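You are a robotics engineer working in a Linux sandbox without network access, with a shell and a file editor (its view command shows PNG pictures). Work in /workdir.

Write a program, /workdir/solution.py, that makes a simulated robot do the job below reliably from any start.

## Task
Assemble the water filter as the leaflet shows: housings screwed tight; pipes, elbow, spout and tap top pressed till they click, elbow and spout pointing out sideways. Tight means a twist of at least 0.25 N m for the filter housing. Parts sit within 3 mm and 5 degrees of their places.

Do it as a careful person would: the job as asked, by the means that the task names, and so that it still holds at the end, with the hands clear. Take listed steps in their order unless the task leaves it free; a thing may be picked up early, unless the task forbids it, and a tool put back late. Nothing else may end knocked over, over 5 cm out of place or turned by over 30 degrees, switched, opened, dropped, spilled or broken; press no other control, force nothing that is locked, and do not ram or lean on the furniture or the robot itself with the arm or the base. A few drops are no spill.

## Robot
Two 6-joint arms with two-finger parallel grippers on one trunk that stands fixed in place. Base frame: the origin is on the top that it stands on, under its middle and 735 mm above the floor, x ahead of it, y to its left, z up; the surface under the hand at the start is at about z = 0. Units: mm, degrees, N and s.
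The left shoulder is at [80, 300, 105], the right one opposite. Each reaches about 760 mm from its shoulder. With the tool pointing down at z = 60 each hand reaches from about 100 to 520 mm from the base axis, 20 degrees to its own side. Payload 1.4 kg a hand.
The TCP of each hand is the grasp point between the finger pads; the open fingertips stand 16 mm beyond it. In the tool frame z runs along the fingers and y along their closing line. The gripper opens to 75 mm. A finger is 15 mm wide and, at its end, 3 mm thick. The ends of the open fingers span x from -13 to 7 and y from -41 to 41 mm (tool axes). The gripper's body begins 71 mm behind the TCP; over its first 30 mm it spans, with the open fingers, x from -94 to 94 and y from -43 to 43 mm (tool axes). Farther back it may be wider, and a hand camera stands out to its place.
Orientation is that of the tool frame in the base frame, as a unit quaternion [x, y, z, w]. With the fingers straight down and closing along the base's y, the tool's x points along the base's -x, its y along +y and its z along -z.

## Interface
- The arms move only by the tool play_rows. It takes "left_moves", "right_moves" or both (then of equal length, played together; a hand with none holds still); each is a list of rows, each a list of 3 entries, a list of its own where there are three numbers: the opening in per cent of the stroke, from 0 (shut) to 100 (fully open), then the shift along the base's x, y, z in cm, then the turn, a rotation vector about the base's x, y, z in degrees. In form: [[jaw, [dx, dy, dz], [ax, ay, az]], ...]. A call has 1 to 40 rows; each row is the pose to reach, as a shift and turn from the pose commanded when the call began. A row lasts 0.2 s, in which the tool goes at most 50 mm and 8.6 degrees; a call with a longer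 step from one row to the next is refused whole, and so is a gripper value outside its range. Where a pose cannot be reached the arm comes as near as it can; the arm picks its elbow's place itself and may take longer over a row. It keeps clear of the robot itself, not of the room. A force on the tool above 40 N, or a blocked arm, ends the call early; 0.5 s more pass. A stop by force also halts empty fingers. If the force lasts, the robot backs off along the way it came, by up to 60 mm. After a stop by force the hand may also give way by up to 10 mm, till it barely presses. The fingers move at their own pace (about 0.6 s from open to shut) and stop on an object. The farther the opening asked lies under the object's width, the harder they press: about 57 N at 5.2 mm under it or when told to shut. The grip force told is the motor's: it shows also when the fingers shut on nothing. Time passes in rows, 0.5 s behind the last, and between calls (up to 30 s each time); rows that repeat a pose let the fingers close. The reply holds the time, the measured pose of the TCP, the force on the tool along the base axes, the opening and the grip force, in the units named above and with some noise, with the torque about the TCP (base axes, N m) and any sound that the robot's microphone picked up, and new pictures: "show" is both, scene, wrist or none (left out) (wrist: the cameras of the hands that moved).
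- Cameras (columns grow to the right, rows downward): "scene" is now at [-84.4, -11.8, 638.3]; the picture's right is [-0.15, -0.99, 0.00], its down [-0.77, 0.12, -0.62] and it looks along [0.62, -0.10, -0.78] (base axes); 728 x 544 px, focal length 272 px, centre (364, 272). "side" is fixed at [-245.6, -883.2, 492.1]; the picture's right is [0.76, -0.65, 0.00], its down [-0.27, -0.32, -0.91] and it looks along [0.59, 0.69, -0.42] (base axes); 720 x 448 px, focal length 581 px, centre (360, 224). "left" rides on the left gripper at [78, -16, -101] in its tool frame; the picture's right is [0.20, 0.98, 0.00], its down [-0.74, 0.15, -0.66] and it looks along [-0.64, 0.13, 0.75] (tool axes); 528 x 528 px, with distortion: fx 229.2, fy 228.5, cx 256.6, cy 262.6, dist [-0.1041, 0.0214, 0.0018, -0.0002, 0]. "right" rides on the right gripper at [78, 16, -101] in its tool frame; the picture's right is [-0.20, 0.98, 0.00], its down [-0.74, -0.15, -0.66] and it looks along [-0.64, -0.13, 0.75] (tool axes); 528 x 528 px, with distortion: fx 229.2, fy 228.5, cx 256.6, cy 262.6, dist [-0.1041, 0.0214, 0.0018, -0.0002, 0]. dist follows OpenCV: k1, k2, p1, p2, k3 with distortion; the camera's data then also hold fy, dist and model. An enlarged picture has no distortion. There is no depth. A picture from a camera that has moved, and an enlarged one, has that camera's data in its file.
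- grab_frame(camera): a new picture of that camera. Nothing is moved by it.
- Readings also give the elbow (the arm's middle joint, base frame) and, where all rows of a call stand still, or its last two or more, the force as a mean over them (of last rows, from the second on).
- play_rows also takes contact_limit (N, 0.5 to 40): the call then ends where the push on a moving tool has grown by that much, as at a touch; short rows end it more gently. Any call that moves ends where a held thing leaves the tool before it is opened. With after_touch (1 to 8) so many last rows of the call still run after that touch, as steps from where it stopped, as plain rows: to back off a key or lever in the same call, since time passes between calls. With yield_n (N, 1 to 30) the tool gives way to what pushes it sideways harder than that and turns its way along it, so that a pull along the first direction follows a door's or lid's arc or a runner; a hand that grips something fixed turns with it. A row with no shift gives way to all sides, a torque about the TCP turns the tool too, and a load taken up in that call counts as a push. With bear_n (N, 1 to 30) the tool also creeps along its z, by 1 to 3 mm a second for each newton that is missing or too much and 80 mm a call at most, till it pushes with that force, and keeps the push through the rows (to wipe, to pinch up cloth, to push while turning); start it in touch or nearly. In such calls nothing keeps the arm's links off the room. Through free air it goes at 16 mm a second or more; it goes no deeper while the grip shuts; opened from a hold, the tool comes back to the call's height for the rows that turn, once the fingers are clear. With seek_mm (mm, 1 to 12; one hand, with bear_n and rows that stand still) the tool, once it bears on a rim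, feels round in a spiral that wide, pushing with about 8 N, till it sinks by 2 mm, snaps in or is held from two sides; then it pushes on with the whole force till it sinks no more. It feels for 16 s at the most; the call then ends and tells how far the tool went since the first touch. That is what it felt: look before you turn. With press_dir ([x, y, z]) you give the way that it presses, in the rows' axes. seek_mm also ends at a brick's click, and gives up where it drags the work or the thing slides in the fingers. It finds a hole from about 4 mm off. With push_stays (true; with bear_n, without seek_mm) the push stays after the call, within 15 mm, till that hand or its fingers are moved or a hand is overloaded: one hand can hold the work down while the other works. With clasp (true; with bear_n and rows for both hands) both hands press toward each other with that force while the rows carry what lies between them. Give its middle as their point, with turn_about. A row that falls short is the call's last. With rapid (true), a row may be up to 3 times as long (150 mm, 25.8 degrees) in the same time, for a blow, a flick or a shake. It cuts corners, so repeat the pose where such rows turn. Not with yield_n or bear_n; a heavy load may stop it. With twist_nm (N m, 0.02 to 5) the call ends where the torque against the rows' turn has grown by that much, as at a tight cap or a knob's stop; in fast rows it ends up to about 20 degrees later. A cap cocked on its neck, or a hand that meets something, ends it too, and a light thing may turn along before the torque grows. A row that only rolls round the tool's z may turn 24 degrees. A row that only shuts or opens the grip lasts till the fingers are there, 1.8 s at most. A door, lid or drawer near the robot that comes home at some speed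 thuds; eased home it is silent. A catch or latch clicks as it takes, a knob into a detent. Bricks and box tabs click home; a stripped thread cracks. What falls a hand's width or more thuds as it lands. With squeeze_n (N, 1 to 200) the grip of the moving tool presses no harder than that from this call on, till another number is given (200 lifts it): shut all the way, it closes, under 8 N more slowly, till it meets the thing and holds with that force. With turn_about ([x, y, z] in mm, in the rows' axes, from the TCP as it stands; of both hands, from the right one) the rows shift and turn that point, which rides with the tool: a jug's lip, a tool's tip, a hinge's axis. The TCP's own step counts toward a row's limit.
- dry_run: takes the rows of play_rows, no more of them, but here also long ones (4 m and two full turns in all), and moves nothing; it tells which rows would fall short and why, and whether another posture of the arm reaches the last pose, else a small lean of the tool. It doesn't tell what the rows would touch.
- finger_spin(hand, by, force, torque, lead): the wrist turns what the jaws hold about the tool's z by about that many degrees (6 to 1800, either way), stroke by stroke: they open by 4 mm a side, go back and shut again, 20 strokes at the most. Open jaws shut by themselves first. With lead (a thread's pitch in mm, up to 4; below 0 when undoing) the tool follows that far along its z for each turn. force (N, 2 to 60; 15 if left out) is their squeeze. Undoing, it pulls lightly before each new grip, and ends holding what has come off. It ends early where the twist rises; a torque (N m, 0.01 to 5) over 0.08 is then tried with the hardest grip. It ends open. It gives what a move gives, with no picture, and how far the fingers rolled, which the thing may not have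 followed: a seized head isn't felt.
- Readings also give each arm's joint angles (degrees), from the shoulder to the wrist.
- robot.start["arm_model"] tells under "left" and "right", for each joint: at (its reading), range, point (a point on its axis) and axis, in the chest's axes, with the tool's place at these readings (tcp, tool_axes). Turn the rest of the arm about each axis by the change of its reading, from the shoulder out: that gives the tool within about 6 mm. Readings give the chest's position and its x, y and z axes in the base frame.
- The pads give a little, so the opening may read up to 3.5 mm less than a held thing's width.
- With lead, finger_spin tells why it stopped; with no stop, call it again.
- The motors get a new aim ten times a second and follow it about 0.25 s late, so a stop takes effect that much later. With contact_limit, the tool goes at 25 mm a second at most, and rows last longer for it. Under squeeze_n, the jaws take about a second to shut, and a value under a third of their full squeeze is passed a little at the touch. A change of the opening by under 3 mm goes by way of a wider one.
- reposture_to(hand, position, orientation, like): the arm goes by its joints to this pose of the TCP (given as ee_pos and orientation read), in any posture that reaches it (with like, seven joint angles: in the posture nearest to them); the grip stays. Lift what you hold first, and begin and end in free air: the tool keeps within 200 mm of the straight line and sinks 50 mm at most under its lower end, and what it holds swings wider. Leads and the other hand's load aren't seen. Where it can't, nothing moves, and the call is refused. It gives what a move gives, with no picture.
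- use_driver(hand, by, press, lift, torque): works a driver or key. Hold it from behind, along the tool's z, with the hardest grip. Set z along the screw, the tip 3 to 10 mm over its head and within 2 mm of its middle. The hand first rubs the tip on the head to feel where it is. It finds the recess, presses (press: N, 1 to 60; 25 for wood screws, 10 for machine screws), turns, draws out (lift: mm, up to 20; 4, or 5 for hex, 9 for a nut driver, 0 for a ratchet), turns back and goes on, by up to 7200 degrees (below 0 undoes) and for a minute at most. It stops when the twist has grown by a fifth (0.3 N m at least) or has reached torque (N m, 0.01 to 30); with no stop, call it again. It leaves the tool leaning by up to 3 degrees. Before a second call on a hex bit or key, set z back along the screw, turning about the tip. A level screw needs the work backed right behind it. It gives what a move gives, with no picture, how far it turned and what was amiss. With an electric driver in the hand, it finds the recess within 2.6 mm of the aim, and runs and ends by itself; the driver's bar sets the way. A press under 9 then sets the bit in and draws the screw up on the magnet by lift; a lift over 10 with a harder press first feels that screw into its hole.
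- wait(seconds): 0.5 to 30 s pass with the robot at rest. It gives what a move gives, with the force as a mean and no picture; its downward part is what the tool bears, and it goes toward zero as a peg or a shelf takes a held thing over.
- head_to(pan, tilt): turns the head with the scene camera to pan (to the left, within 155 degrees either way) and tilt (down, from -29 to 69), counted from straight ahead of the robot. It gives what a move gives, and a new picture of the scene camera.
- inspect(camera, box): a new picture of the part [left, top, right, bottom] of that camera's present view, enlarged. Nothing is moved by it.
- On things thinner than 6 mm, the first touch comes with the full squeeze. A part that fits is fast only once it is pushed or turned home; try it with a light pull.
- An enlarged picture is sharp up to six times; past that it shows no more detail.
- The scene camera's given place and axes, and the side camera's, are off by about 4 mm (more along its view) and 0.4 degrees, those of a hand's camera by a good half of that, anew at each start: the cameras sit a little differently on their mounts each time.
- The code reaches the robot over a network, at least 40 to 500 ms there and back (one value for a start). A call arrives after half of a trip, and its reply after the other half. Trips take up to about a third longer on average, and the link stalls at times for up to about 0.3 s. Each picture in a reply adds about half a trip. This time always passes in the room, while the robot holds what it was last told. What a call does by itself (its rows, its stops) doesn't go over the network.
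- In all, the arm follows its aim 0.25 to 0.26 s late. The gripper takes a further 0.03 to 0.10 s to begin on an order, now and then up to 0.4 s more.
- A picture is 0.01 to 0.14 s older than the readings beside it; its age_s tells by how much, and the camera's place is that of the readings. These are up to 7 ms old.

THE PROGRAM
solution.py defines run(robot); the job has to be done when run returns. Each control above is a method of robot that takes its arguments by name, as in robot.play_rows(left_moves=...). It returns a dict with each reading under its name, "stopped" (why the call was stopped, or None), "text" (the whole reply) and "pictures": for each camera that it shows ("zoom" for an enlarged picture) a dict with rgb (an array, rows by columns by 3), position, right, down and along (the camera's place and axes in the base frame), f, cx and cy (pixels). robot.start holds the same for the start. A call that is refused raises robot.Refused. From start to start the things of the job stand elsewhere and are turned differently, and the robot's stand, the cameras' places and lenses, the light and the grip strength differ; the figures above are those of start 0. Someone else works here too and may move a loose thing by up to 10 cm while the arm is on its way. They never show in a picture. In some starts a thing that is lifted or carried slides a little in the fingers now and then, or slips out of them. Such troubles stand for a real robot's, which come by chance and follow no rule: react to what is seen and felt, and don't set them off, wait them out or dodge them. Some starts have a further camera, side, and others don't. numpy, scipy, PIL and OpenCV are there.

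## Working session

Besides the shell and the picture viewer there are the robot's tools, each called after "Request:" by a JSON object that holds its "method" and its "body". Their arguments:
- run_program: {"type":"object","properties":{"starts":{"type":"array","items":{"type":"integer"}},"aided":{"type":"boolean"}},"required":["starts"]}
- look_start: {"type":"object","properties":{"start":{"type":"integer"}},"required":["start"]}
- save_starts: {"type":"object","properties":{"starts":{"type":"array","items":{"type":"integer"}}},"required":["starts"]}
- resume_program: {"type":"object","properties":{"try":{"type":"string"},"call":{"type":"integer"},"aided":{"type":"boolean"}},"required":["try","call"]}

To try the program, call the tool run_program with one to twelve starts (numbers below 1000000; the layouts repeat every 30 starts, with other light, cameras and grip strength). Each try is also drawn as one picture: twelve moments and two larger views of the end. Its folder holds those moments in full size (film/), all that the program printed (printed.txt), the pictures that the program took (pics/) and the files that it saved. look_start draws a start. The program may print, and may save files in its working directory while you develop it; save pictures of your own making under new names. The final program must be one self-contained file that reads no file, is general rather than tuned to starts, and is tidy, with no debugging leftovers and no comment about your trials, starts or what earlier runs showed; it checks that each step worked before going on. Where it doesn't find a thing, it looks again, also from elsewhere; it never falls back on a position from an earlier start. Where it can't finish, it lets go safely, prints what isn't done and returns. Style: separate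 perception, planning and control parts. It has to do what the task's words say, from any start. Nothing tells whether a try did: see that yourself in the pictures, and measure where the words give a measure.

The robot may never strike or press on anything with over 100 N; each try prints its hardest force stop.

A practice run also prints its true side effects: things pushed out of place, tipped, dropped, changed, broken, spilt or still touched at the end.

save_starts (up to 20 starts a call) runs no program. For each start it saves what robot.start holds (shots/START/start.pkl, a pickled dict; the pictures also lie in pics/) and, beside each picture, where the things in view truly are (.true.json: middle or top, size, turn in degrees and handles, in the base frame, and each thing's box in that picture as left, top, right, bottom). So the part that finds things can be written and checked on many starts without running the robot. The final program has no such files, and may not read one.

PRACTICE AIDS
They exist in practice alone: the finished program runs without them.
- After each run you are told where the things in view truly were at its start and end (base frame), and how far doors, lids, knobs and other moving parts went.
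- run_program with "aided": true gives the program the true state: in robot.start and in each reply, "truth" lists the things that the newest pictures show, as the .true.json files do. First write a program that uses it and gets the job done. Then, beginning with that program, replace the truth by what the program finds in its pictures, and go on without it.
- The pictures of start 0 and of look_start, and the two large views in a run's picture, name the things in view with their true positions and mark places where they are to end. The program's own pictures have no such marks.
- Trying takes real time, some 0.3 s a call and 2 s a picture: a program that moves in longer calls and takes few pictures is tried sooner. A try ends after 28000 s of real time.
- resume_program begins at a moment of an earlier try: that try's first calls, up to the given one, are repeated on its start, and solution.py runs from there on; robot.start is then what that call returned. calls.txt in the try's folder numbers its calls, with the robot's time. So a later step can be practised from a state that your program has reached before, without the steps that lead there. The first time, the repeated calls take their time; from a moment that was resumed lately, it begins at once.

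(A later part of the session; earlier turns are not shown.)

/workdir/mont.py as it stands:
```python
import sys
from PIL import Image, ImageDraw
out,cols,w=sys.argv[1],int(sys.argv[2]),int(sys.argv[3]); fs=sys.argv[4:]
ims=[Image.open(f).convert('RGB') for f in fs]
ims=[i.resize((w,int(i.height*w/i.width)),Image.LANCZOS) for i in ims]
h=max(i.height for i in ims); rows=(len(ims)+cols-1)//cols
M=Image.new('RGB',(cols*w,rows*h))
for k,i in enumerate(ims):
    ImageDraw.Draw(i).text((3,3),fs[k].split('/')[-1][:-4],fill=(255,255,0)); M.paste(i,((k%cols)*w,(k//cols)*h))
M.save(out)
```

```bash
cd /workdir && cat src/s60_grasps.py
```

```text
from s50_calibration import *  #DEV

# ======================================================================================
# PLANNING, GRASPS: how a part can be held, and by which route it gets to its place.
# Costs are pure numbers; putting a part down and taking it anew costs REGRASP.
# ======================================================================================

NEVER = 1e3
REGRASP = 7.0
PLAY = 13.0
LIFT = 38.0
SPINS = 24
PARKED = np.array([0.0, -28.0, 68.0, 50.0, 0.0, 0.0]) * DEG
# The fingertips may brush the table: plans take their spheres to be this much higher over it than they are.
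BRUSH = 2.8 * (HAND[:, 2] > 0.0)


def opening_for(width):
    return np.minimum(width + PLAY, FULL_OPENING)


def pinches(kind):
    """Tool poses (part frame) that put a grip line between the pads, with the widths, the lengths held,
    and whether it is only the pads' corner that holds it."""
    small = kind.shape.reach < 40
    angles = np.arange(0, 360, 7.5 if small else 15.0) * DEG
    for a, b, half, closing in kind.grips:
        a, b = (np.array([0.0, 0.0, p]) if np.isscalar(p) else np.array(p, float) for p in (a, b))
        axis, length = unit(b - a), norm(b - a)
        if closing is not None:
            closings = [closing, -closing]
        elif kind.is_round:
            closings = [EY]
        else:
            closings = turn(2, np.arange(0, 360, 15 if kind is PIPE else 30) * DEG)[:, :3, 0] @ frame_along(axis).T
        stops = [length / 2] if length < 15 else np.linspace(5.0, length - 5.0, 2 + int(length / 32))
        pads = [(max(-4.0, (FINGER_FRONT + finger_back(z)) / 2), z) for z in ((14.5, 12.0, 8.0) if length < 15 else (12.0, 4.0))]
        pads += [(3.8, 13.6), (-6.2, 13.6)] * (kind in (RING, TRIM))
        line = a + np.arange(0.25, length, 0.5)[:, None] * axis
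        for y, stop, (pad_x, pad_z) in itertools.product(closings, stops, pads):
            z = -np.outer(np.cos(angles), axis) + np.outer(np.sin(angles), np.cross(y, axis))
            T = pose(np.stack([np.cross(y, z), np.tile(y, (len(z), 1)), z], -1), a + stop * axis) @ shift(x=-pad_x, z=-pad_z)
            x, _, deep = np.moveaxis(apply(inverse(T), line), -1, 0)
            held = ((np.abs(deep) < FINGER_TIP - 0.8) & (x < FINGER_FRONT - 1.2) & (x > finger_back(deep) + 1.2)).sum(1) / 2
            yield T[held > 1.4], np.full((held > 1.4).sum(), 2.0 * half), held[held > 1.4], abs(pad_x + 1.2) > 4.5


class Grasps:
    """Ways to hold a part: T (tool in the part's frame), width, cost, and how far the hand backs off to be clear."""

    def __init__(self, T, width, cost, back):
        self.T, self.width, self.cost, self.back = T, width, cost, back

    def __len__(self):
        return len(self.T)

    def subset(self, keep):
        return Grasps(self.T[keep], self.width[keep], self.cost[keep], self.back[keep])

    def plus(self, T, width, back):
        return Grasps(np.r_[self.T, [T]], np.r_[self.width, width], np.r_[self.cost, 0.0], np.r_[self.back, back])


@functools.lru_cache(maxsize=None)
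def grasps_of(kind, hand):
    lots = [(T, width, held, np.full(len(T), 1.5 * by_corner)) for T, width, held, by_corner in pinches(kind)]
    T, width, held, extra = (np.concatenate(v) for v in zip(*lots))
    body = Obstacles([kind.body])
    lever = norm(np.cross(T[:, :3, 1], apply(T, np.array([0.0, 0.0, 8.0])) - kind.shape.skin.mean(0)))
    grasps = Grasps(T, width, 14.0 / (held + 2.0) + lever / (20.0 + 2.0 * held) + 8.0 / width + extra, np.full(len(T), NEVER))

    def gaps(some, opening, back):
        points = apply(some.T @ shift(z=-back), hand_points(hand, opening))
        return body.gaps(points, HAND[:, 3] + (HAND[:, 2] < -30) * HAND[:, 5]).min(1)

    grasps = grasps.subset(gaps(grasps, grasps.width, 0.0) > -1.0)
    for back in np.arange(0.0, 100.0, 9.0):
        todo = np.nonzero(grasps.back == NEVER)[0]
        some = grasps.subset(todo)
        gap = gaps(some, opening_for(some.width), back)
        grasps.back[todo] = np.where(gap < 3.0, np.inf, np.where((gap > 13.0) & (back > 20.0), back, NEVER))
    return grasps.subset(grasps.back < NEVER)


def reach_cost(margin):
    """From the room that the joints have left."""
    return np.where(margin > 2.5 * DEG, 2.5 * ramp(margin, 14 * DEG, 2.5 * DEG) ** 2, NEVER)


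class Surroundings:
    """What one arm, and the part that it holds, must keep clear of. slack eases the margins, in mm and in degrees."""

    def __init__(self, world, arms, hand, without=(), slack=0.0):
        self.hand, self.arm, self.world, self.slack = hand, arms[hand].kinematics(), world, np.full(2, slack)
        neighbour = [arm_solid(other(hand), arms[other(hand)].q).grown(SELF_MARGIN)]
        self.all = Obstacles(world.obstacles(without).solids + neighbour)
        self.floors, self.things = Obstacles(world.floors), Obstacles(s for s in self.all.solids if s not in world.floors)
        self.strays = Obstacles(world.fixed + [part.solid() for part in world.loose() if part not in without])

    def eased(self, millimetres, degrees):
        twin = copy.copy(self)
        twin.slack = self.slack + (millimetres, degrees)
        return twin

    def solve(self, tools):
        q, margin = self.arm.solve(tools)
        return q, margin + self.slack[1] * DEG

    def shunned_cost(self, tools):
        cost = np.zeros(len(tools))
        for T in self.world.shunned:
            alike = np.einsum("nij,ij->n", tools[:, :3, :3], T[:3, :3]) > 1.0 + 2.0 * math.cos(25 * DEG)
            cost += 5.0 * (alike & (norm(tools[:, :3, 3] - T[:3, 3]) < 25.0))
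        return cost

    def hand_gaps(self, tools, opening):
        points, radii = apply(tools, hand_points(self.hand, opening)), HAND[:, 3] + HAND[:, 5]
        gaps = np.minimum(self.things.gaps(points, radii), self.floors.gaps(points + BRUSH[:, None] * EZ, radii))
        return gaps.min(-1) + self.slack[0]

    def above_floor(self, tool, opening):
        """A pose of the tool, raised if need be till the hand no more than touches the table, and whether it was."""
        gap = self.floors.gaps(apply(tool, hand_points(self.hand, opening)), HAND[:, 3]).min()
        return lifted(tool, np.clip(-0.5 - gap, 0.0, 8.0) * EZ), gap < 1.0

    def arm_gaps(self, q):
        """The room round the arm, and between the hand and the arm's own foot and upper link."""
        frames = self.arm.frames(q)
        gaps = self.all.gaps(arm_points(frames), ARM[:, 4]).min(-1)
        own = apply(inverse(frames[1]) @ frames[6], hand_points(self.hand, FULL_OPENING)[::3])
        return np.minimum(gaps, UPPER_ARM.gaps(own, HAND[::3, 3]).min(-1))


UPPER_ARM = Obstacles([Rods.of([rod(-75, 264, 50 + SELF_MARGIN, ANY)])])


class Options:
    """The ways in which one hand can take or leave a part at one station. A candidate is a grasp with a pose of
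    the part. Its cost is hopeful until it has been checked against the surroundings."""

    def __init__(self, around, kind, grasps, station, poses, ids, extra=0.0, rise=LIFT * EZ, seated=False):
        self.around, self.kind, self.grasps, self.station, self.rise, self.seated = around, kind, grasps, station, rise, seated
        tools = station @ poses @ grasps.T[ids]
        q, margin = around.solve(tools)
        stretch = ramp(norm(tools[:, :2, 3] - ARM_FOOT[around.hand][:2]), 380.0, 700.0)
        cost = reach_cost(margin) + extra + 2.0 * stretch + around.shunned_cost(tools)
        self.kept = np.nonzero(cost < NEVER)[0]
        self.poses, self.ids, self.q, self.cost = poses, ids[self.kept], q[self.kept].astype(np.float32), cost[self.kept]
        self.checked = np.zeros(len(self.ids), bool)

    def part_pose(self, k):
        return self.station @ self.poses[self.kept[k]]

    def tool(self, k):
        return self.part_pose(k) @ self.grasps.T[self.ids[k]]

    def by_grasp(self):
        costs = np.full(len(self.grasps), NEVER, np.float32)
        np.minimum.at(costs, self.ids, self.cost)
        return costs

    def best_for(self, grasp):
        return int(np.where(self.ids == grasp, self.cost, np.inf).argmin())

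    def check(self, other_costs, count=60):
        """Checks the most promising candidates: the hand open on its way in, and shut with the part raised."""
        total = np.where(self.checked, np.inf, self.cost + other_costs[self.ids])
        some = np.argsort(total)[:count]
        some = some[~self.checked[some]]
        self.checked[some] = True
        around, tools, grasps = self.around, self.tool(some), self.grasps.subset(self.ids[some])
        rises = self.rise * np.linspace(0.0, 1.0, 2 + int(norm(self.rise) / 30))[1:, None]
        keys = np.stack([tools @ shift(z=-grasps.back * share) for share in (0.0, 0.4, 1.0)]
                        + [lifted(tools, rise) for rise in rises])
        q, margin = around.solve(keys)
        margin = np.where(np.abs(q - q[0]).max((0, 2)) < 70 * DEG, margin, 0.0)
        self.cost[some] += np.maximum(reach_cost(margin[[2, -1]].min(0) + 1.0 * DEG) - reach_cost(margin[0]), 0.0)
        fine = self.cost[some] < NEVER
        some, keys, q, width = some[fine], keys[:, fine], q[:, fine], grasps.width[fine]
        gaps = np.minimum(around.hand_gaps(keys[:3], opening_for(width)).min(0), around.hand_gaps(keys[3:], width).min(0))
        gaps = np.minimum(gaps, around.arm_gaps(q[[0, 2, -1]]).min(0) - 5.0)
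        hulls = apply(self.part_pose(some), self.kind.hull) + np.r_[np.zeros((1, 3)), rises[:1] / 2, rises][:, None, None]
        carried = (around.strays if self.seated else around.all).gaps(hulls, far=5.0)
        scraped = (np.minimum(carried[0], 0.0) - carried[1:]).max((0, 2)) > 2.0
        self.cost[some] += np.where((gaps < -0.5) | scraped, NEVER, 2.5 * ramp(gaps, 5.0, -0.5) ** 2)


def every_way(kind, grasps, spins=SPINS):
    """All pairs of a grasp and a move that leaves the part looking the same."""
    equals = kind.equals(spins)
    return np.repeat(equals, len(grasps), 0), np.tile(np.arange(len(grasps)), len(equals))


def floor_gaps(hand, tools, width):
    """How far the open hand stays above z = 0."""
    heights = (hand_points(hand, opening_for(width)) @ tools[:, 2, :3, None])[..., 0] + tools[:, 2, 3:]
    return (heights + BRUSH - HAND[:, 3] - HAND[:, 5]).min(1)


def set_on_floor(kind, T):
    return lifted(T, -apply(T, kind.corners)[..., 2].min(-1)[..., None] * EZ)


@functools.lru_cache(maxsize=None)
def resting_poses(kind):
    return [set_on_floor(kind, rest @ pose(position=-kind.shape.middle)) for rest in kind.rests]


def floor_ways(kind, hand, grasps, rest, leaving):
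    """The ways to take a part that rests on z = 0, or to leave it there; it may then be let go leaning
    by half the angle that would tip it over. Returns the part's poses, the grasps and extra costs."""
    equals, ids = every_way(kind, grasps, 12 if abs(rest[2, 2]) < 0.9 else SPINS)
    poses = rest @ equals
    tools = poses @ grasps.T[ids]
    likely = (tools[:, 2, 2] < -0.1) & (np.abs(tools[:, 2, 1]) < 0.55)
    poses, ids, tools = poses[likely], ids[likely], tools[likely]
    extra = np.where(floor_gaps(hand, tools, grasps.width[ids]) > 0.0, 0.0, NEVER)
    skin = apply(rest, kind.shape.skin)
    feet, heading = skin[skin[:, 2] < 1.2] - skin.mean(0), unit(tools[:, :3, 2] * (1, 1, 0) + 1e-9 * EX)
    tipping = np.arctan2((feet @ -heading.T).max(0), skin[:, 2].mean())
    for lean in np.array([5.0, 11.0, 18.0, 26.0, 34.0]) * DEG if leaving else ():
        some = np.nonzero((extra == NEVER) & (lean < 0.55 * tipping))[0]
        if len(some):
            tilts = pose(Rotation.from_rotvec(np.cross(heading[some], -EZ) * lean).as_matrix())
            leaning = set_on_floor(kind, tilts @ poses[some])
            fine = floor_gaps(hand, leaning @ grasps.T[ids[some]], grasps.width[ids[some]]) > 1.0
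            poses[some[fine]], extra[some[fine]] = leaning[fine], 0.5 + 3.0 * lean / tipping[some[fine]]
    fine = extra < NEVER
    return poses[fine], ids[fine], extra[fine]


def free_spots(world, kind, without):
    """Level places with room round them, spread over the reach of both arms."""
    x, y = np.meshgrid(np.arange(130.0, 520.0, 15.0), world.board[1, 3] + np.arange(-570.0, 571.0, 15.0))
    cells = np.stack([x.ravel(), y.ravel(), np.zeros(x.size)], 1)
    cells[:, 2] = world.floor(cells)
    radius = kind.shape.reach + 6.0
    level = (world.floor(cells[:, None] + radius * circle(np.eye(3), 12)) == cells[:, 2:]).all(1)
    cells = cells[level & (np.abs(cells[:, 1] - world.board[1, 3]) < TABLE_HALF_WIDTH - radius - 30.0)]
    things = Obstacles(solid for solid in world.obstacles(without).solids if solid not in world.floors)
    room = things.gaps(cells + 6.0 * EZ, radius, far=45.0)
    headroom = things.gaps(cells + 110.0 * EZ, far=130.0)
    spots = []
    for aim in ((330, 0), (210, 0), (430, 0), (320, 140), (320, -140), (340, 320), (340, -320), (260, 480), (260, -480)):
        score = np.where(room > 8.0, room + 0.4 * headroom, -NEVER) - 0.5 * norm(cells[:, :2] - aim)
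        if len(score) and score.max() > -40.0 and all(norm(cells[score.argmax()] - spot) > 45.0 for spot in spots):
            spots.append(cells[score.argmax()])
    return spots


def seating_cost(hand, kind, tools, place):
    """Seating is easier where the camera looks down on the place and the hand pushes straight."""
    camera = apply(tools, CAMERA_AT[hand]) - apply(place, np.zeros(3))
    blind = ramp(unit(camera) @ place[:3, 2], 0.55, 0.1)
    return 3.0 * blind + (1.0 + tools[:, :3, 2] @ place[:3, 2]) * (3.0 if kind.finish == "click" else 1.0)


class Leg:
    """One carry: a hand takes the part by a grasp and leaves it at a station."""

    def __init__(self, grasp, take, leave, cost, final):
        self.hand, self.cost, self.final = leave.around.hand, cost, final
        self.T, self.width, self.back = leave.grasps.T[grasp], leave.grasps.width[grasp], leave.grasps.back[grasp]
        k = leave.best_for(grasp)
        self.target, self.rise, self.seated = leave.part_pose(k), leave.rise, leave.seated
        if take is not None:
            self.source, self.lift = take.part_pose(take.best_for(grasp)), take.rise


class Router:
    """Finds the cheapest route for a part: straight to its place, or by way of stops at which it is taken anew.
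    Without a place, any stop is the goal. holding: (hand, grasp, width, back) if the part is in a hand."""

    def __init__(self, world, arms, part, place, holding=None, ignoring=(), favour=None, slack=0.0):
        self.world, self.part, self.kind, self.place = world, part, part.kind, place
        self.around = {hand: Surroundings(world, arms, hand, [part, *ignoring], slack) for hand in HANDS}
        self.grasps = {hand: grasps_of(part.kind, hand) for hand in HANDS}
        self.first, self.last, self.stops, self.start = {}, {}, [], {}
        if holding:
            self.grasps[holding[0]] = self.grasps[holding[0]].plus(*holding[1:])
        for hand, grasps in self.grasps.items():
            self.start[hand] = np.full(len(grasps), NEVER, np.float32)
            if holding:
                self.start[hand][-1] = 0.0 if hand == holding[0] else NEVER
            else:
                self.first[hand] = self.first_options(hand, favour)
            if place is not None:
                self.last[hand] = self.seat_options(hand, place)

    def first_options(self, hand, favour):
        """favour: (hand, joints) from which the part has already been looked at."""
        kind, grasps, T = self.kind, self.grasps[hand], self.part.T
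        poses, ids = every_way(kind, grasps)
        likely = (T[2, :3] @ (poses[:, :3, :3] @ grasps.T[ids, :3, 2:3]))[:, 0] < 0.3
        socketed = self.world.base_solids()[0].distance(T[None, :3, 3])[0] < 12.0 and T[2, 2] > 0.9
        options = Options(self.around[hand].eased(1.0, 0.0), kind, grasps, T, poses[likely], ids[likely], seated=socketed,
                          rise=max(LIFT, socketed * kind.hover) * EZ)
        if favour:
            options.cost += 2.5 * (ramp(np.abs(options.q - favour[1]).max(1), 0.15, 0.7) if hand == favour[0] else 1.0)
        return options

    def seat_options(self, hand, place):
        kind, grasps = self.kind, self.grasps[hand]
        poses, ids = every_way(kind, grasps)
        extra = seating_cost(hand, kind, place @ poses @ grasps.T[ids], place)
        return Options(self.around[hand], kind, grasps, place, poses, ids, extra, kind.hover * place[:3, 2], seated=True)

    def add_stops(self):
        """A stop is (options for leaving, options for taking), each for both hands."""
        kind, spots = self.kind, free_spots(self.world, self.kind, [self.part] * (self.place is not None))
        arounds = [self.around, {hand: around.eased(0.0, -4.0) for hand, around in self.around.items()}]
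        for rest in resting_poses(kind):
            ways = [{hand: floor_ways(kind, hand, self.grasps[hand], rest, leaving) for hand in HANDS} for leaving in (1, 0)]
            yaws = [0.0] if kind.is_round and abs(rest[2, 2]) > 0.9 else np.arange(12) * 30 * DEG
            for spot, yaw in itertools.product(spots, yaws):
                station = pose(position=spot) @ turn(2, yaw)
                self.stops.append([{hand: Options(around[hand], kind, self.grasps[hand], station, *way[hand])
                                    for hand in HANDS} for way, around in zip(ways, arounds)])
        for socket in SPARE_SOCKETS.get(kind, []) if self.place is not None else []:
            for yaw in np.arange(12) * 30 * DEG:
                options = {hand: self.seat_options(hand, self.world.base @ socket @ turn(2, yaw)) for hand in HANDS}
                self.stops.append([options, options])

    def search(self, rounds):
        """The first leg of the cheapest route, checking only what the cheapest routes so far rely on."""
        tables = {(way, hand): np.array([stop[way][hand].by_grasp() for stop in self.stops]).reshape(-1, len(grasps))
                  for way in (0, 1) for hand, grasps in self.grasps.items()}
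        for _ in range(rounds):
            legs, cost = self.cheapest(tables)
            if cost >= NEVER:
                return None
            sound = True
            for hand, grasp, take, leave, before, after in legs:
                for (options, stop), way, rest in ((take, 1, after), (leave, 0, before)):
                    if options is not None and not options.checked[options.best_for(grasp)]:
                        options.check(rest)
                        sound = False
                        if stop is not None:
                            tables[way, hand][stop] = options.by_grasp()
                            tables[1 - way, hand][stop] = self.stops[stop][1 - way][hand].by_grasp()
            if sound:
                _, grasp, take, leave, _, _ = legs[0]
                return Leg(grasp, take[0], leave[0], cost, leave[1] is None)
        return None

    def cheapest(self, tables):
        """Dynamic programming backward from the place, over up to three stops."""
        last = {hand: self.last[hand].by_grasp() if self.last else np.full(len(self.grasps[hand]), NEVER) for hand in HANDS}
        holding, lying = [last], []
        for _ in range(3 if self.stops else 0):
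            takes = [(tables[1, hand] + self.grasps[hand].cost + holding[-1][hand]).min(1) for hand in HANDS]
            lying.append(REGRASP + np.min(takes, 0) * bool(self.last))
            holding.append({hand: np.minimum(last[hand], (tables[0, hand] + lying[-1][:, None]).min(0)) for hand in HANDS})
        takes = {hand: (self.first[hand].by_grasp() if self.first else self.start[hand]) + self.grasps[hand].cost for hand in HANDS}
        source, legs, cost = {hand: (self.first.get(hand), None) for hand in HANDS}, [], None
        while True:
            ahead = holding.pop()
            hand = min(HANDS, key=lambda h: (takes[h] + ahead[h]).min())
            grasp = int((takes[hand] + ahead[hand]).argmin())
            cost = float(takes[hand][grasp] + ahead[hand][grasp]) if cost is None else cost
            after = ahead[hand] + self.grasps[hand].cost
            if cost >= NEVER or last[hand][grasp] <= ahead[hand][grasp]:
                return legs + [(hand, grasp, source[hand], (self.last.get(hand), None), takes[hand], after)], cost
            stop = int((tables[0, hand][:, grasp] + lying.pop()).argmin())
            legs.append((hand, grasp, source[hand], (self.stops[stop][0][hand], stop), takes[hand], after))
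            if not self.last:
                return legs, cost
            takes = {h: tables[1, h][stop] + self.grasps[h].cost for h in HANDS}
            source = {h: (self.stops[stop][1][h], stop) for h in HANDS}

    def can_take(self):
        """Whether any grasp reaches the part where it lies."""
        for hand, options in self.first.items():
            while not options.checked.all() and not (options.cost[options.checked] < NEVER).any():
                options.check(self.grasps[hand].cost, 250)
        return any((options.cost[options.checked] < NEVER).any() for options in self.first.values())

    def best(self):
        if self.first and not self.can_take():
            return None
        direct = self.search(120) if self.last else None
        if direct is not None and direct.cost < REGRASP + 6.0:
            return direct
        self.add_stops()
        return self.search(250) or direct


class Stroke:
    """The best way to turn a housing clockwise in one grip: the hand, and its poses in the housing's frame."""

    STEP = 7.5 * DEG

    def __init__(self, world, arms, part):
        self.cost, count = NEVER, round(2 * math.pi / self.STEP)
        spins = turn(2, -np.arange(count) * self.STEP)
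        for hand in HANDS:
            around, grasps = Surroundings(world, arms, hand, [part]), grasps_of(part.kind, hand)
            grasps = grasps.subset((grasps.T[:, 2, 2] < -0.2) & (grasps.T[:, 2, 3] > 80.0))
            for T, width, back in zip(grasps.T, grasps.width, grasps.back):
                tools = part.T @ spins @ T
                q, margin = around.arm.solve(tools)
                free, shunned = margin > 4.0 * DEG, around.shunned_cost(tools)
                if free.any():
                    gaps = np.minimum(around.hand_gaps(tools[free], FULL_OPENING), around.arm_gaps(q[free]) - 5.0)
                    free[free] = gaps > 0.5
                for first, length in runs(free & (np.abs(np.roll(q, -1, 0) - q).max(1) < 3.0 * self.STEP), 22):
                    some = (first + np.arange(length)) % count
                    cost = 40.0 / length + 2.0 * (1.0 + T[2, 2]) + np.mean(reach_cost(margin[some])) + shunned[some].max()
                    ways_out = tools[some[[0, length // 2, -1]]] @ shift(z=-back)
                    if (cost < self.cost and around.arm.solve(ways_out[0])[1] > 0.5 * DEG
                            and around.hand_gaps(ways_out, FULL_OPENING).min() > 0.0):
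                        self.hand, self.cost, self.width, self.back = hand, cost, width, back
                        self.T, self.angle = spins[first] @ T, (length - 1) * self.STEP


def recentred(frame, start, end):
    """A frame shifted most of the way toward the upright axis about which the tool has turned."""
    move = inverse(frame) @ end @ inverse(start) @ frame
    turning = np.eye(2) - move[:2, :2]
    centre = np.linalg.solve(turning.T @ turning + 0.8 * np.eye(2), turning.T @ apply(move, 100.0 * EZ)[:2])
    return frame @ shift(*np.clip(centre, -4.0, 4.0))


def runs(mask, longest):
    """The stretches of a cyclic mask, as first index and length, cut to a longest length."""
    twice = np.r_[mask, mask, False]
    lengths = [min(longest, int(twice[first:].argmin())) for first in range(len(mask))]
    return [(first, length) for first, length in enumerate(lengths) if length > 3]


def blockers(world, arms, part, place):
    """The loose parts, nearest first, without which a part would have a route."""
    spots = [part.middle] + ([] if place is None else [place[:3, 3]])
    distance = lambda other: min(other.solid().distance(np.array(spots)))
    near = sorted((other for other in world.loose() if other is not part and distance(other) < 220.0), key=distance)
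    if not near or Router(world, arms, part, place, ignoring=near).best() is None:
        return
    for other in near[::-1]:
        fewer = [kept for kept in near if kept is not other]
        if fewer and Router(world, arms, part, place, ignoring=fewer).best() is not None:
            near = fewer
    yield from near
```

```bash
cd /workdir && python3 mont.py v/m.png 4 380 runs/014_start1/dbg/{134,135,139,141}.jpg $(grep -A3 -m1 "not to be seen in the f" runs/014_start1/log.txt >/dev/null; grep -B1 -m2 "not to be seen in the f" runs/014_start1/log.txt | grep -o "#[0-9]*" | tr -d '#' | while read n; do printf "runs/014_start1/dbg/%03d.jpg " $n; done) && grep -B12 -m1 "not to be seen in the f" runs/014_start1/log.txt | cut -c1-170
```

```text
   glide [-2.57 -0.81 1.26] dq [-0.18 0.40 0.61 0.30 0.13 -0.04]
   slipped? (0.36 0.36) (0.33 0.31 0.43 0.30)
   held 0.36 [-0.10 -0.16 -0.22] [-0.49 -0.61 0.29] #226
   sight 0.65 chi 1 [0.25 -0.52 0.21] [0.05 -0.01 -0.02] #227
   support 0.61 [-0.37 0.13 89.8] #228
  at [-0.17 -2.72 15.7]
   glide [-1.93 0.05 5.52] dq [0.19 -0.01 -0.07 0.02 0.05 -0.14]
  entered [-1.16 -2.17 12.2] of 9.50
  push 4.00 [-2.13 -4.47 9.29] read [-0.40 -0.40 1.50] 30.30
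   glide [-1.72 -0.88 5.49] dq [0.14 -0.10 -0.18 0.03 -0.01 -0.02]
   slipped? (0.24 0.24) (0.38 0.21 0.21 0.21)
   held 0.30 [4.05 0.92 -3.82] [-3.15 -2.86 16.8] #229
 TROUBLE the top guide is not to be seen in the fingers [call 511 t 858 cpu 110 mem 384]
```

View /workdir/v/m.png

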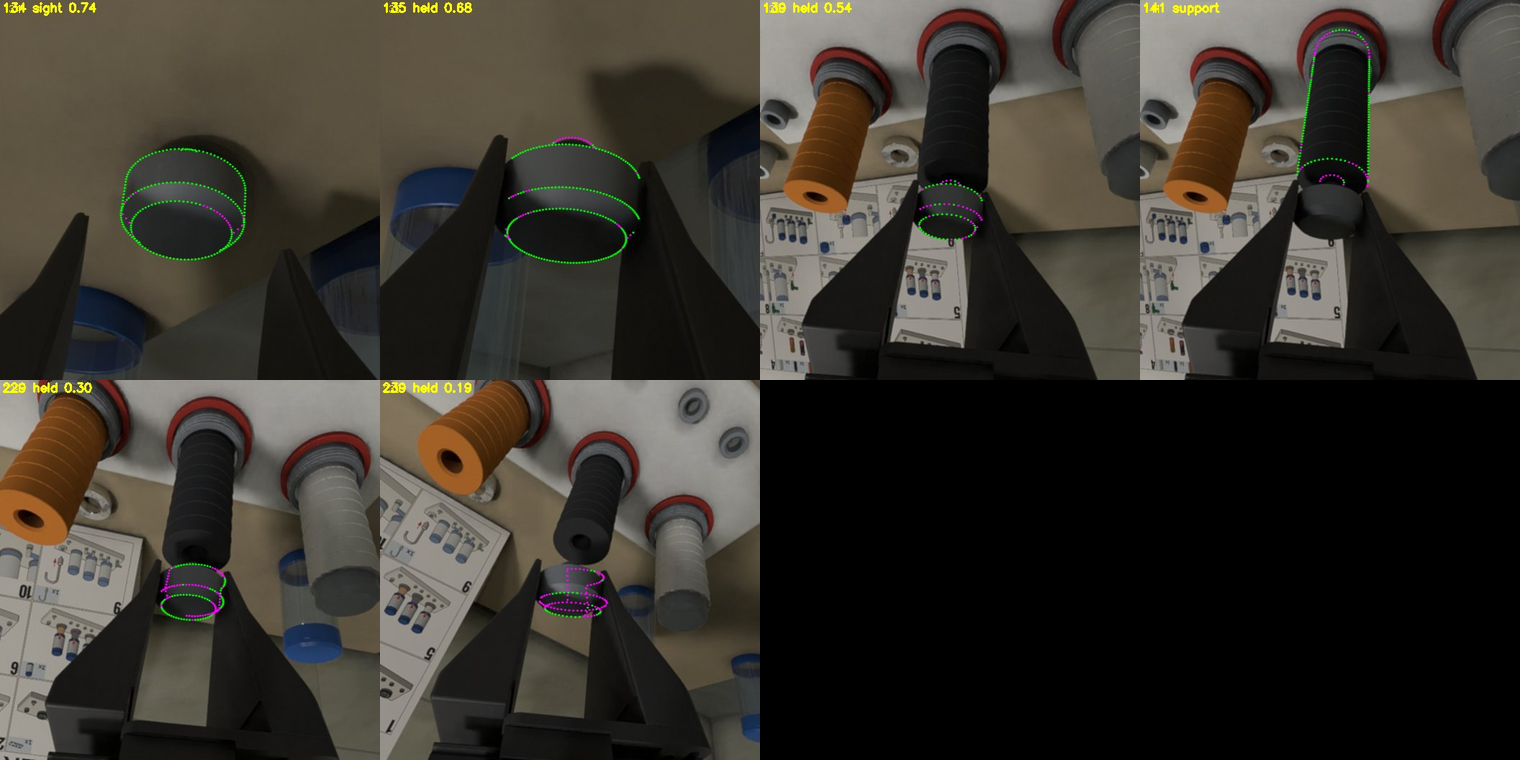

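```bash
cd /workdir && for s in 1 2 0 9; do echo == $s; awk '/STEP 6/,/STEP 9/' runs/014_start$s/log.txt | grep -E "STEP|leg|entered|down|push|SITS|support" | cut -c1-140 | awk '/STEP/{n=0} n++<9' | head -27; done
```

```text
== 1
STEP 6 top guide [call 275 t 549 cpu 96 mem 384]
  leg left 1.63 final tilt 15 > 15 w 32.00 at [228.7 317.3 23.2] [call 275 t 549 cpu 96 mem 384]
  leg left 1.63 final tilt 15 > 15 w 32.00 at [228.7 317.3 23.2] [call 289 t 559 cpu 97 mem 384]
   support 0.66 [0.54 -0.51 90.6] #119
   support 0.62 [0.18 -0.69 90.4] #122
  entered [0.77 0.53 7.39] of 9.50
  push 4.00 [1.74 0.17 7.77] read [3.30 -0.30 7.10] 30.70
   support 0.50 [0.49 -0.80 90.5] #125
  entered [1.14 -0.29 7.28] of 9.50
STEP 7 top guide [call 324 t 610 cpu 99 mem 384]
  leg left 1.70 final tilt 23 > 22 w 32.00 at [404.0 489.4 23.4] [call 324 t 610 cpu 99 mem 384]
   support 0.77 [-0.20 0.03 89.5] #138
   support 0.55 [-0.25 0.24 90.4] #141
  entered [0.45 1.37 6.47] of 9.50
  down [1.31 2.91 6.22]
  push 5.00 [-0.11 3.38 6.47] read [4.40 -2.70 7.00] 30.40
   support 0.65 [-0.37 0.02 89.5] #144
  entered [0.87 0.38 7.54] of 9.50
STEP 8 top guide [call 603 t 910 cpu 117 mem 384]
STEP 9 housing [call 714 t 955 cpu 125 mem 384]
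== 2
STEP 6 top guide [call 377 t 719 cpu 79 mem 390]
  leg left 1.61 final tilt 15 > 15 w 32.00 at [341.9 463.9 23.4] [call 377 t 719 cpu 79 mem 390]
   support 0.61 [-0.69 -0.10 90.6] #152
   support 0.62 [-0.62 -0.06 90.9] #155
  entered [0.06 0.14 6.66] of 9.50
  down [0.26 0.13 6.44]
  push 5.00 [-0.26 0.02 6.34] read [3.40 -0.20 6.90] 30.40
   support 0.59 [-0.48 -0.16 90.9] #158
  entered [0.16 1.31 5.73] of 9.50
STEP 7 top guide [call 401 t 757 cpu 81 mem 390]
  leg left 1.61 final tilt 15 > 15 w 32.00 at [229.7 212.7 23.3] [call 401 t 757 cpu 81 mem 390]
   support 0.78 [-0.93 0.74 89.5] #165
   support 0.62 [-1.30 0.52 89.8] #168
  entered [0.02 -0.33 7.77] of 9.50
  push 4.00 [-1.14 -0.87 6.67] read [-0.60 -1.30 3.10] 30.60
  down [0.48 1.11 6.24]
  push 5.00 [-0.59 0.12 6.28] read [4.80 -3.80 7.70] 30.60
   support 0.71 [-1.04 0.51 89.7] #171
STEP 8 top guide [call 694 t 1071 cpu 97 mem 390]
STEP 9 housing [call 802 t 1113 cpu 106 mem 390]
== 0
STEP 6 top guide [call 195 t 388 cpu 41 mem 375]
  leg left 14.54 stop tilt 4 > 45 w 32.00 at [196.9 303.1 12.0] [call 195 t 388 cpu 49 mem 375]
  leg right 2.99 final tilt 37 > 38 w 32.00 at [412.7 111.4 23.5] [call 209 t 409 cpu 50 mem 375]
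   support 0.00 [-0.00 -0.00 90.5] #93
   support 0.20 [0.27 -0.84 90.5] #96
  entered [0.24 0.76 4.58] of 9.50
  down [0.54 0.53 1.12]
  SITS top g 0.67 [0.20 1.31 -0.98 0.36] free 0.65 [-0.84 1.85 0.51 5.29] z 0.68 [-1.71 0.22] #98
STEP 7 top guide [call 227 t 442 cpu 52 mem 375]
  leg left 4.02 final tilt 11 > 52 w 32.00 at [196.9 303.1 12.0] [call 227 t 442 cpu 52 mem 375]
  leg left 4.15 final tilt 28 > 52 w 32.00 at [196.3 303.9 12.5] [call 246 t 466 cpu 54 mem 375]
  leg left 4.26 final tilt 22 > 52 w 32.00 at [196.3 303.9 12.5] [call 260 t 478 cpu 55 mem 375]
  leg left 4.44 final tilt 37 > 38 w 32.00 at [228.7 384.4 11.4] [call 277 t 495 cpu 56 mem 375]
   support 0.82 [0.54 0.14 89.8] #129
   support 0.81 [0.54 -0.11 90.0] #132
  entered [-0.45 0.46 9.67] of 9.50
  push 4.00 [-1.15 -0.96 9.34] read [-3.20 5.80 -1.20] 30.70
STEP 8 top guide [call 517 t 776 cpu 69 mem 375]
STEP 9 housing [call 628 t 814 cpu 77 mem 375]
== 9
STEP 6 top guide [call 170 t 449 cpu 42 mem 375]
  leg left 1.61 final tilt 15 > 15 w 32.00 at [235.9 269.2 23.2] [call 170 t 449 cpu 42 mem 375]
  leg left 1.61 final tilt 15 > 15 w 32.00 at [236.1 268.6 21.3] [call 176 t 462 cpu 43 mem 375]
   support 0.62 [-0.68 0.69 90.0] #79
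   support 0.56 [-0.49 0.61 90.6] #82
  entered [1.65 0.86 5.42] of 9.50
  down [1.76 -0.70 4.60]
  SITS top g 0.58 [0.57 0.59 -0.96 0.35] free 0.53 [0.70 0.42 -1.20 0.63] z 0.53 [-1.11 0.20] #84
STEP 7 top guide [call 193 t 498 cpu 44 mem 375]
  leg left 1.92 final tilt 15 > 16 w 32.00 at [479.3 414.3 23.4] [call 193 t 498 cpu 44 mem 375]
   support 0.75 [-0.67 1.39 89.7] #89
   support 0.69 [-0.27 1.66 90.7] #92
  entered [0.03 -0.73 6.86] of 9.50
  down [0.25 -0.92 1.40]
  SITS top g 0.72 [-0.37 1.39 -0.72 0.28] free 0.72 [-0.38 1.38 -0.73 0.44] z 0.63 [-1.60 0.38] #94
STEP 8 top guide [call 210 t 538 cpu 45 mem 375]
  leg left 2.32 final tilt 23 > 23 w 32.00 at [536.5 404.4 23.4] [call 210 t 538 cpu 45 mem 375]
   support 0.65 [0.06 0.04 89.2] #99
   support 0.52 [0.20 -0.17 89.9] #102
  entered [0.83 -0.46 6.08] of 9.50
  down [2.38 -2.20 1.79]
  SITS top g 0.57 [-0.45 -0.77 -1.42 0.59] free 0.57 [0.46 -1.23 -2.17 0.56] z 0.57 [-1.63 0.25] #104
STEP 9 housing [call 228 t 579 cpu 47 mem 375]
```

```bash
cd /workdir && for s in 1 2 0 9; do echo == $s; grep -B3 "fell short" runs/014_start$s/log.txt | cut -c1-330 | grep -v "^--" ; done | head -60
```

```text
== 1
   sight 0.75 chi 1 [1.51 -0.65 -0.05] [-0.03 -0.08 -0.19] #32
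  leg right 15.94 stop tilt 22 > 11 w 59.00 at [276.7 -297.1 21.9] [call 75 t 180 cpu 37 mem 384]
   TEXT 76 (right hand out of reach, approached as far as the arm can: row 27 (row 27: the arm would meet the robot's body; short by 4.0 mm and 1.0 degrees))
 TROUBLE the right arm fell short of a pose [call 77 t 187 cpu 37 mem 384]
STEP 6 top guide [call 275 t 549 cpu 96 mem 384]
  leg left 1.63 final tilt 15 > 15 w 32.00 at [228.7 317.3 23.2] [call 275 t 549 cpu 96 mem 384]
   TEXT 276 (left hand out of reach, approached as far as the arm can: row 16 (row 16: the arm would meet the robot's body; short by 11.0 mm and 2.0 degrees))
 TROUBLE the left arm fell short of a pose [call 277 t 555 cpu 96 mem 384]
== 2
== 0
STEP 6 top guide [call 195 t 388 cpu 41 mem 375]
  leg left 14.54 stop tilt 4 > 45 w 32.00 at [196.9 303.1 12.0] [call 195 t 388 cpu 49 mem 375]
   TEXT 196 (left hand out of reach, approached as far as the arm can: row 25 (row 25: the arm would meet the robot's body; short by 8.0 mm and 2.0 degrees))
 TROUBLE the left arm fell short of a pose [call 197 t 403 cpu 49 mem 375]
   part moved [-0.60 0.73 0.57] 2.66
   glide [1.71 -1.71 2.29] dq [0.02 -0.07 -0.62 -0.46 -0.49 -0.04]
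   TEXT 233 (left hand out of reach, approached as far as the arm can: row 1 (row 1: the arm would meet the robot's body; short by 6.0 mm and 1.0 degrees))
 TROUBLE the left arm fell short of a pose [call 234 t 458 cpu 53 mem 375]
survey (hous[411,397,61]0.54 hous[309,81,73]0.49 hous[175,18,62]0.46 elbo[391,-336,18]0.72 link[176,-416,17]0.67 link[176,-308,17]0.66 tap[193,-527,11]0.74 spou[535,-56,21]0.52 trim[312,-576,6]0.67 top[196,304,13]0.76 top[229,384,11]0.67) missing ()
  leg left 4.15 final tilt 28 > 52 w 32.00 at [196.3 303.9 12.5] [call 246 t 466 cpu 54 mem 375]
   TEXT 247 (left hand out of reach, approached as far as the arm can: row 23 (row 23: the arm would meet the robot's body; short by 8.0 mm and 2.0 degrees))
 TROUBLE the left arm fell short of a pose [call 248 t 473 cpu 54 mem 375]
   part moved [1.20 -0.77 0.33] 0.43
   glide [-0.77 0.47 -1.06] dq [-0.16 0.07 0.24 0.20 0.00 -0.22]
   TEXT 264 (left hand out of reach, approached as far as the arm can: row 7 (row 7: the arm would meet the robot's body; short by 4.0 mm and 0.0 degrees))
 TROUBLE the left arm fell short of a pose [call 265 t 490 cpu 55 mem 375]
== 9
   sight 0.71 chi 0 [0.13 -0.06 -0.17] [-0.44 0.17 -2.93] #74
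   part moved [0.14 -0.64 -1.98] 0.53
   TEXT 174 (left hand out of reach, approached as far as the arm can: row 1 (row 1: the arm would meet the robot's body; short by 6.0 mm and 2.0 degrees))
 TROUBLE the left arm fell short of a pose [call 175 t 462 cpu 42 mem 375]
   look prior 0.01 -36.70 ()
   not there #356
   TEXT 1033 (left hand out of reach, approached as far as the arm can: row 3 (row 3: the arm would meet the robot's body; short by 5.0 mm and 6.0 degrees))
 TROUBLE the left arm fell short of a pose [call 1034 t 2681 cpu 269 mem 376]
```

```bash
cd /workdir && cat src/s65_paths.py && sed -n '/^JOINT\|^ARM_FOOT/,$p' src/s10_geometry.py
```

```text
from s60_grasps import *  #DEV

# ======================================================================================
# PLANNING, PATHS: moves through free air, and postures from which the hand's camera sees well.
# ======================================================================================

CRUISING_HEIGHT = 150.0


class Pathfinder:
    """Paths for one arm. load: points (tool frame) of what it carries."""

    def __init__(self, around, opening, load, random):
        self.around, self.arm, self.random = around, around.arm, random
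        self.points = np.r_[hand_points(around.hand, opening), load]
        self.radii = np.r_[HAND[:, 3] + HAND[:, 5], np.ones(len(load))]

    def room(self, q):
        """For postures: the room round the arm, the hand and its load, and the height of their lowest point."""
        tools = self.arm.tool(q)
        points = apply(tools, self.points)
        gaps = np.minimum(self.around.all.gaps(points, self.radii).min(-1), self.around.arm_gaps(q))
        solved, margin = self.arm.solve(tools)
        steady = (margin > -1.5 * DEG) & (np.abs(solved - q).max(-1) < 1e-3)
        return np.where(steady, gaps, -NEVER), (points[..., 2] - self.radii).min(-1)

    def edge_cost(self, a, b, least):
        """Seconds for a straight move of the joints, more where it passes close to things or sweeps low."""
        if not np.abs(a - b).max():
            return 0.0
        rough = apply(self.arm.tool(np.linspace(a, b, 5)), self.points[::9])
        length = norm(np.diff(rough, axis=0)).sum(0).max()
        q = np.linspace(a, b, 3 + int(length / 14))
        gaps, lowest = self.room(q)
        if gaps.min() < least:
            return NEVER
        sweep = norm(np.diff(self.arm.tool(q)[:, :2, 3], axis=0))
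        low = ramp(lowest[1:], CRUISING_HEIGHT, CRUISING_HEIGHT - 60.0) @ sweep
        return 0.4 + max(length / 230.0, np.abs(a - b).max() / 0.7) + low / 90.0 + length / 12.0 * np.mean(ramp(gaps, 22.0, 0.0) ** 2)

    def path(self, start, goal):
        """Joint waypoints after the start, or None. Both ends may first be raised by the shoulder."""
        least = min(2.0, self.room(np.array([start, goal]))[0].min() - 1.0)
        direct = self.edge_cost(start, goal, least)
        if direct < 1.0 + max(np.abs(start - goal).max() / 0.6, norm(difference(*self.arm.tool(np.array([start, goal])))[:3]) / 180):
            return [goal]
        raises = np.array([(0, 0), (-6, 0), (-14, 0), (-24, 0), (-16, 10), (-34, 14)]) @ np.eye(6)[1:3] * DEG
        ups, downs = ([(self.edge_cost(end, end + r, least), end + r) for r in raises] for end in (start, goal))
        ups, downs = ([entry for entry in side if entry[0] < NEVER] for side in (ups, downs))
        best = (direct, [goal])
        for (up, a), (down, b) in sorted(itertools.product(ups, downs), key=lambda pair: pair[0][0] + pair[1][0]):
            if up + down + np.abs(a - b).max() / 0.7 < best[0]:
                best = min(best, (up + self.edge_cost(a, b, least) + down, [a, b, goal]), key=lambda entry: entry[0])
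        for _ in range(60 if best[0] >= NEVER and ups and downs else 0):
            (up, a), (down, b) = (side[self.random.integers(len(side))] for side in (ups, downs))
            via = (a + b + PARKED * self.random.uniform(0, 1)) / 2 + self.random.normal(size=6) * 0.3
            via = via.clip(JOINT_LOW + 0.1, JOINT_HIGH - 0.1)
            cost = up + down + self.edge_cost(a, via, least)
            if cost < best[0]:
                best = min(best, (cost + self.edge_cost(via, b, least), [a, via, b, goal]), key=lambda entry: entry[0])
        return best[1] if best[0] < NEVER else None

    def viewpoints(self, point, distances, screens, lowest=35.0):
        """Free postures from which the camera has a point in plain view, and the camera's places."""
        count, random, hand = 2500, self.random, self.around.hand
        height, heading = np.arcsin(random.uniform(math.sin(lowest * DEG), 1.0, count)), random.uniform(0, 2 * math.pi, count)
        away = np.c_[np.cos(height) * np.cos(heading), np.cos(height) * np.sin(heading), np.sin(height)]
        eyes = point + away * random.uniform(*distances, (count, 1))
        sight = frame_along(unit((-0.3, -0.004 * CAMERA_SIDE[hand], 1.0)))
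        facing = turn(2, heading) @ turn(1, -math.pi / 2 - height) @ turn(2, random.uniform(0, 2 * math.pi, count))
        tools = pose(facing[:, :3, :3] @ sight.T, eyes) @ pose(position=-CAMERA_AT[hand])
        q, margin = self.arm.solve(tools)
        some = np.nonzero(margin > 7 * DEG)[0][:150]
        some = some[self.room(q[some])[0] > 20.0]
        some = [k for k in some if not any(screen.hide(point[None], eyes[k])[0] for screen in screens)]
        return q[some], eyes[some]


class Survey:
    """Which spots of the table still need a look from a hand. Those hidden from the head count most;
    a thorough survey takes in all the others too."""

    def __init__(self, world, head, thorough):
        x, y = np.meshgrid(np.arange(60.0, 680.0, 22.0), world.board[1, 3] + np.arange(-605.0, 606.0, 22.0))
        cells = np.stack([x.ravel(), y.ravel(), np.zeros(x.size)], 1)
        cells[:, 2] = np.where(world.over_base(cells), world.base[2, 3], world.floor(cells)) + 12.0
        self.cells = cells[world.on_table(cells) & (world.obstacles().gaps(cells) > 6.0)]
        self.world, self.on_base, self.least = world, thorough, 1.5 if thorough else 5.0
        hidden = head.hidden(self.cells, world.screens() + world.fittings)
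        self.need = np.where(hidden, 1.0, 0.12 * thorough)
        self.near = norm(self.cells[:, None] - self.cells) < 110.0

    def worth_while(self):
        return (self.near @ self.need).max() > self.least

    def next_aim(self):
        around = self.near[(self.near @ self.need).argmax()]
        aim = np.average(self.cells[around], 0, self.need[around])
        self.need[around] *= 0.6
        return aim

    def best_eye(self, aim, eyes):
        around, screens = norm(self.cells - aim) < 140.0, self.world.screens() + self.world.fittings
        hidden = [np.any([screen.hide(self.cells[around], eye) for screen in screens], 0) for eye in eyes]
        return np.argmin(np.array(hidden) @ self.need[around])

    def seen(self, view):
        clear = view.inside(view.project(self.cells), 30) & ~view.hidden(self.cells, self.world.screens() + self.world.fittings)
        self.need[clear] *= 0.1
ARM_FOOT = {"left": np.array([60.0, 300.0, 0.0]), "right": np.array([60.0, -300.0, 0.0])}
LINKS = [(20.0, 0.0, 105.0), (0.0, 0.0, 264.0), (-60.0, 0.0, 245.0), (0.0, 0.0, 74.0), (0.0, 0.0, 0.0)]
WRIST_TO_TCP = np.array([44.0, 0.0, 166.3])
LINK_MASSES = [(1, (0, 0, 132), 1.3), (2, (-50, 0, 130), 1.0), (3, (0, 0, 50), 0.45), (4, (0, 0, 10), 0.4), (5, (0, 0, 80), 0.7)]
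JOINT_AXES = (2, 1, 1, 1, 0, 2)
JOINT_LOW = np.array([-145.0, -88.0, 2.0, -88.0, -88.0, -118.0]) * DEG
JOINT_HIGH = np.array([145.0, 118.0, 175.0, 88.0, 88.0, 118.0]) * DEG


def other(hand):
    return "left" if hand == "right" else "right"


def link_frames(hand, q):
    """The frames behind each of the six joints, and the tool frame."""
    q = np.asarray(q, float)
    frames = [pose(position=ARM_FOOT[hand]) @ turn(2, q[..., 0])]
    for k in range(1, 6):
        frames.append(frames[-1] @ (pose(position=LINKS[k - 1]) @ turn(JOINT_AXES[k], q[..., k])))
    return frames + [frames[-1] @ pose(position=WRIST_TO_TCP)]


def forward(hand, q):
    return link_frames(hand, q)[-1]


def solve_joints(hand, T, offsets=0.0):
    """Joints for tool poses, and how far they stay from their limits (below 0: out of reach).
    offsets: by how much the joints truly stand beyond their readings."""
    R = T[..., :3, :3]
    wrist = T[..., :3, 3] - R @ WRIST_TO_TCP - ARM_FOOT[hand]
    yaw = np.arctan2(wrist[..., 1], wrist[..., 0])
    M = turn(2, -yaw)[..., :3, :3] @ R
    pitch = np.arctan2(M[..., 0, 2], M[..., 2, 2])
    swing = np.arcsin(np.clip(-M[..., 1, 2], -1.0, 1.0))
    roll = np.arctan2(M[..., 1, 0], M[..., 1, 1])
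    radius = np.hypot(wrist[..., 0], wrist[..., 1])
    out = radius - LINKS[0][0] - LINKS[3][2] * np.sin(pitch)
    up = wrist[..., 2] - LINKS[0][2] - LINKS[3][2] * np.cos(pitch)
    upper, fore = LINKS[1][2], math.hypot(LINKS[2][0], LINKS[2][2])
    cosine = (out ** 2 + up ** 2 - upper ** 2 - fore ** 2) / (2 * upper * fore)
    bend = np.arccos(np.clip(cosine, -1.0, 1.0))
    shoulder = np.arctan2(out, up) - np.arctan2(fore * np.sin(bend), upper + fore * np.cos(bend))
    elbow = bend + math.atan2(-LINKS[2][0], LINKS[2][2])
    q = np.stack([yaw, shoulder, elbow, wrap(pitch - shoulder - elbow), swing, roll], -1) - offsets
    bend = np.where(cosine < 1.0, np.minimum(bend, bend + q[..., 2] - elbow), 0.0)
    margin = np.minimum(q - JOINT_LOW, JOINT_HIGH - q).min(-1)
    margin = np.minimum(margin, np.minimum(bend - 14 * DEG, (radius - 60.0) / 200.0))
    return q, np.minimum(margin, (76 * DEG - np.abs(swing)))


def joint_effects(hand, q, point):
    """How a point that rides with the tool moves (mm) and turns for each joint's motion: 6 x 6."""
    frames = link_frames(hand, q)
    axes = np.array([frame[:3, axis] for frame, axis in zip(frames, JOINT_AXES)])
    return np.c_[np.cross(axes, point - np.array([frame[:3, 3] for frame in frames[:6]])), axes].T


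def gravity_torques(hand, q):
    """The torque (N m) that the arm's own weight puts on each joint."""
    frames, torques = link_frames(hand, q), np.zeros(6)
    for link, centre, mass in LINK_MASSES:
        lift = joint_effects(hand, q, apply(frames[link], centre))[2]
        torques[:link + 1] -= 9.81e-3 * mass * lift[:link + 1]
    return torques


def pose_from_reading(reading, hand):
    return pose(Rotation.from_quat(reading[hand + "_orientation"]).as_matrix(), reading[hand + "_ee_pos"])
```

```bash
cd /workdir && ls runs/014_start1 && sed -n '275,278p' runs/014_start1/calls.txt | cut -c1-500; ls exp; cat exp/ck.py
```

```text
calls.txt
ck
dbg
film
film.png
log.txt
pics
printed.txt
solution.py
275 549.4 s inspect
276 554.1 s play_rows
277 554.9 s reposture_to
278 555.7 s reposture_to
__pycache__
basefit.pkl
basefit.py
basefit2.py
basefit3.py
ck.py
dev.py
dims.py
e1.py
e2.py
e3.py
e4.py
ed.py
fix1.py
fix2.py
fix3.py
fix4.py
grip1.py
kin0.py
kin2.py
kin3.py
kinfit.py
meas.py
partfit.py
plan1.py
plan2.py
plan3.py
plan4.py
plan5.py
probe.py
probe2.py
r1.py
rest1.py
st1.py
surv.py
surv2.py
t1.py
t2.py
t3.py
top.py
world0.pkl
world1.pkl
world2.pkl
world3.pkl
world4.pkl
world5.pkl
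world6.pkl
world7.pkl
world8.pkl
world9.pkl
import os,sys
os.environ['OMP_NUM_THREADS']=os.environ['OPENBLAS_NUM_THREADS']='1'
sys.path.insert(0,'/workdir/src'); os.chdir('/workdir/exp')
import numpy as np, pickle
np.set_printoptions(precision=1,suppress=True,linewidth=170)
import s90_job as J
from s90_job import *
import devlog
def load(path):
    g=vars(J); names=devlog._named(g)
    names.update({k:v for k,v in g.items() if isinstance(v,type)})
    class R: Refused=RuntimeError
    names['robot']=R(); names['none']={}
    class U(pickle.Unpickler):
        def persistent_load(s,k): return names[k]
        def find_class(s,m,n): return g[n] if n in g and isinstance(g[n],type) and 'numpy' not in m and 'scipy' not in m else super().find_class(m,n)
    return U(open('/workdir/runs/'+path,'rb')).load()
def route(R):
    leg=R.best()
    if leg is None: return 'NONE take=%s'%R.can_take()
    tables={(way,hand):np.array([stop[way][hand].by_grasp() for stop in R.stops]).reshape(-1,len(g)) for way in (0,1) for hand,g in R.grasps.items()}
    legs,cost=R.cheapest(tables); out=[f'{cost:.1f}']
    for hand,grasp,take,leave,_,_ in legs:
        d=lambda o:(lambda k:f"tilt{angle_between(o.tool(k)[:3,2],-EZ)/DEG:.0f} c{o.cost[k]:.1f} at{o.part_pose(k)[:3,3].round()} up{o.part_pose(k)[2,:3].round(1)}{'S' if o.seated else ''}")(o.best_for(grasp))
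        g=R.grasps[hand]
        out.append(f"  {hand} w{g.width[grasp]:.0f} gc{g.cost[grasp]:.1f} z{g.T[grasp][:3,2].round(1)}: {d(take[0]) if take[0] is not None else ''} > {d(leave[0])}")
    return '\n'.join(out)
```

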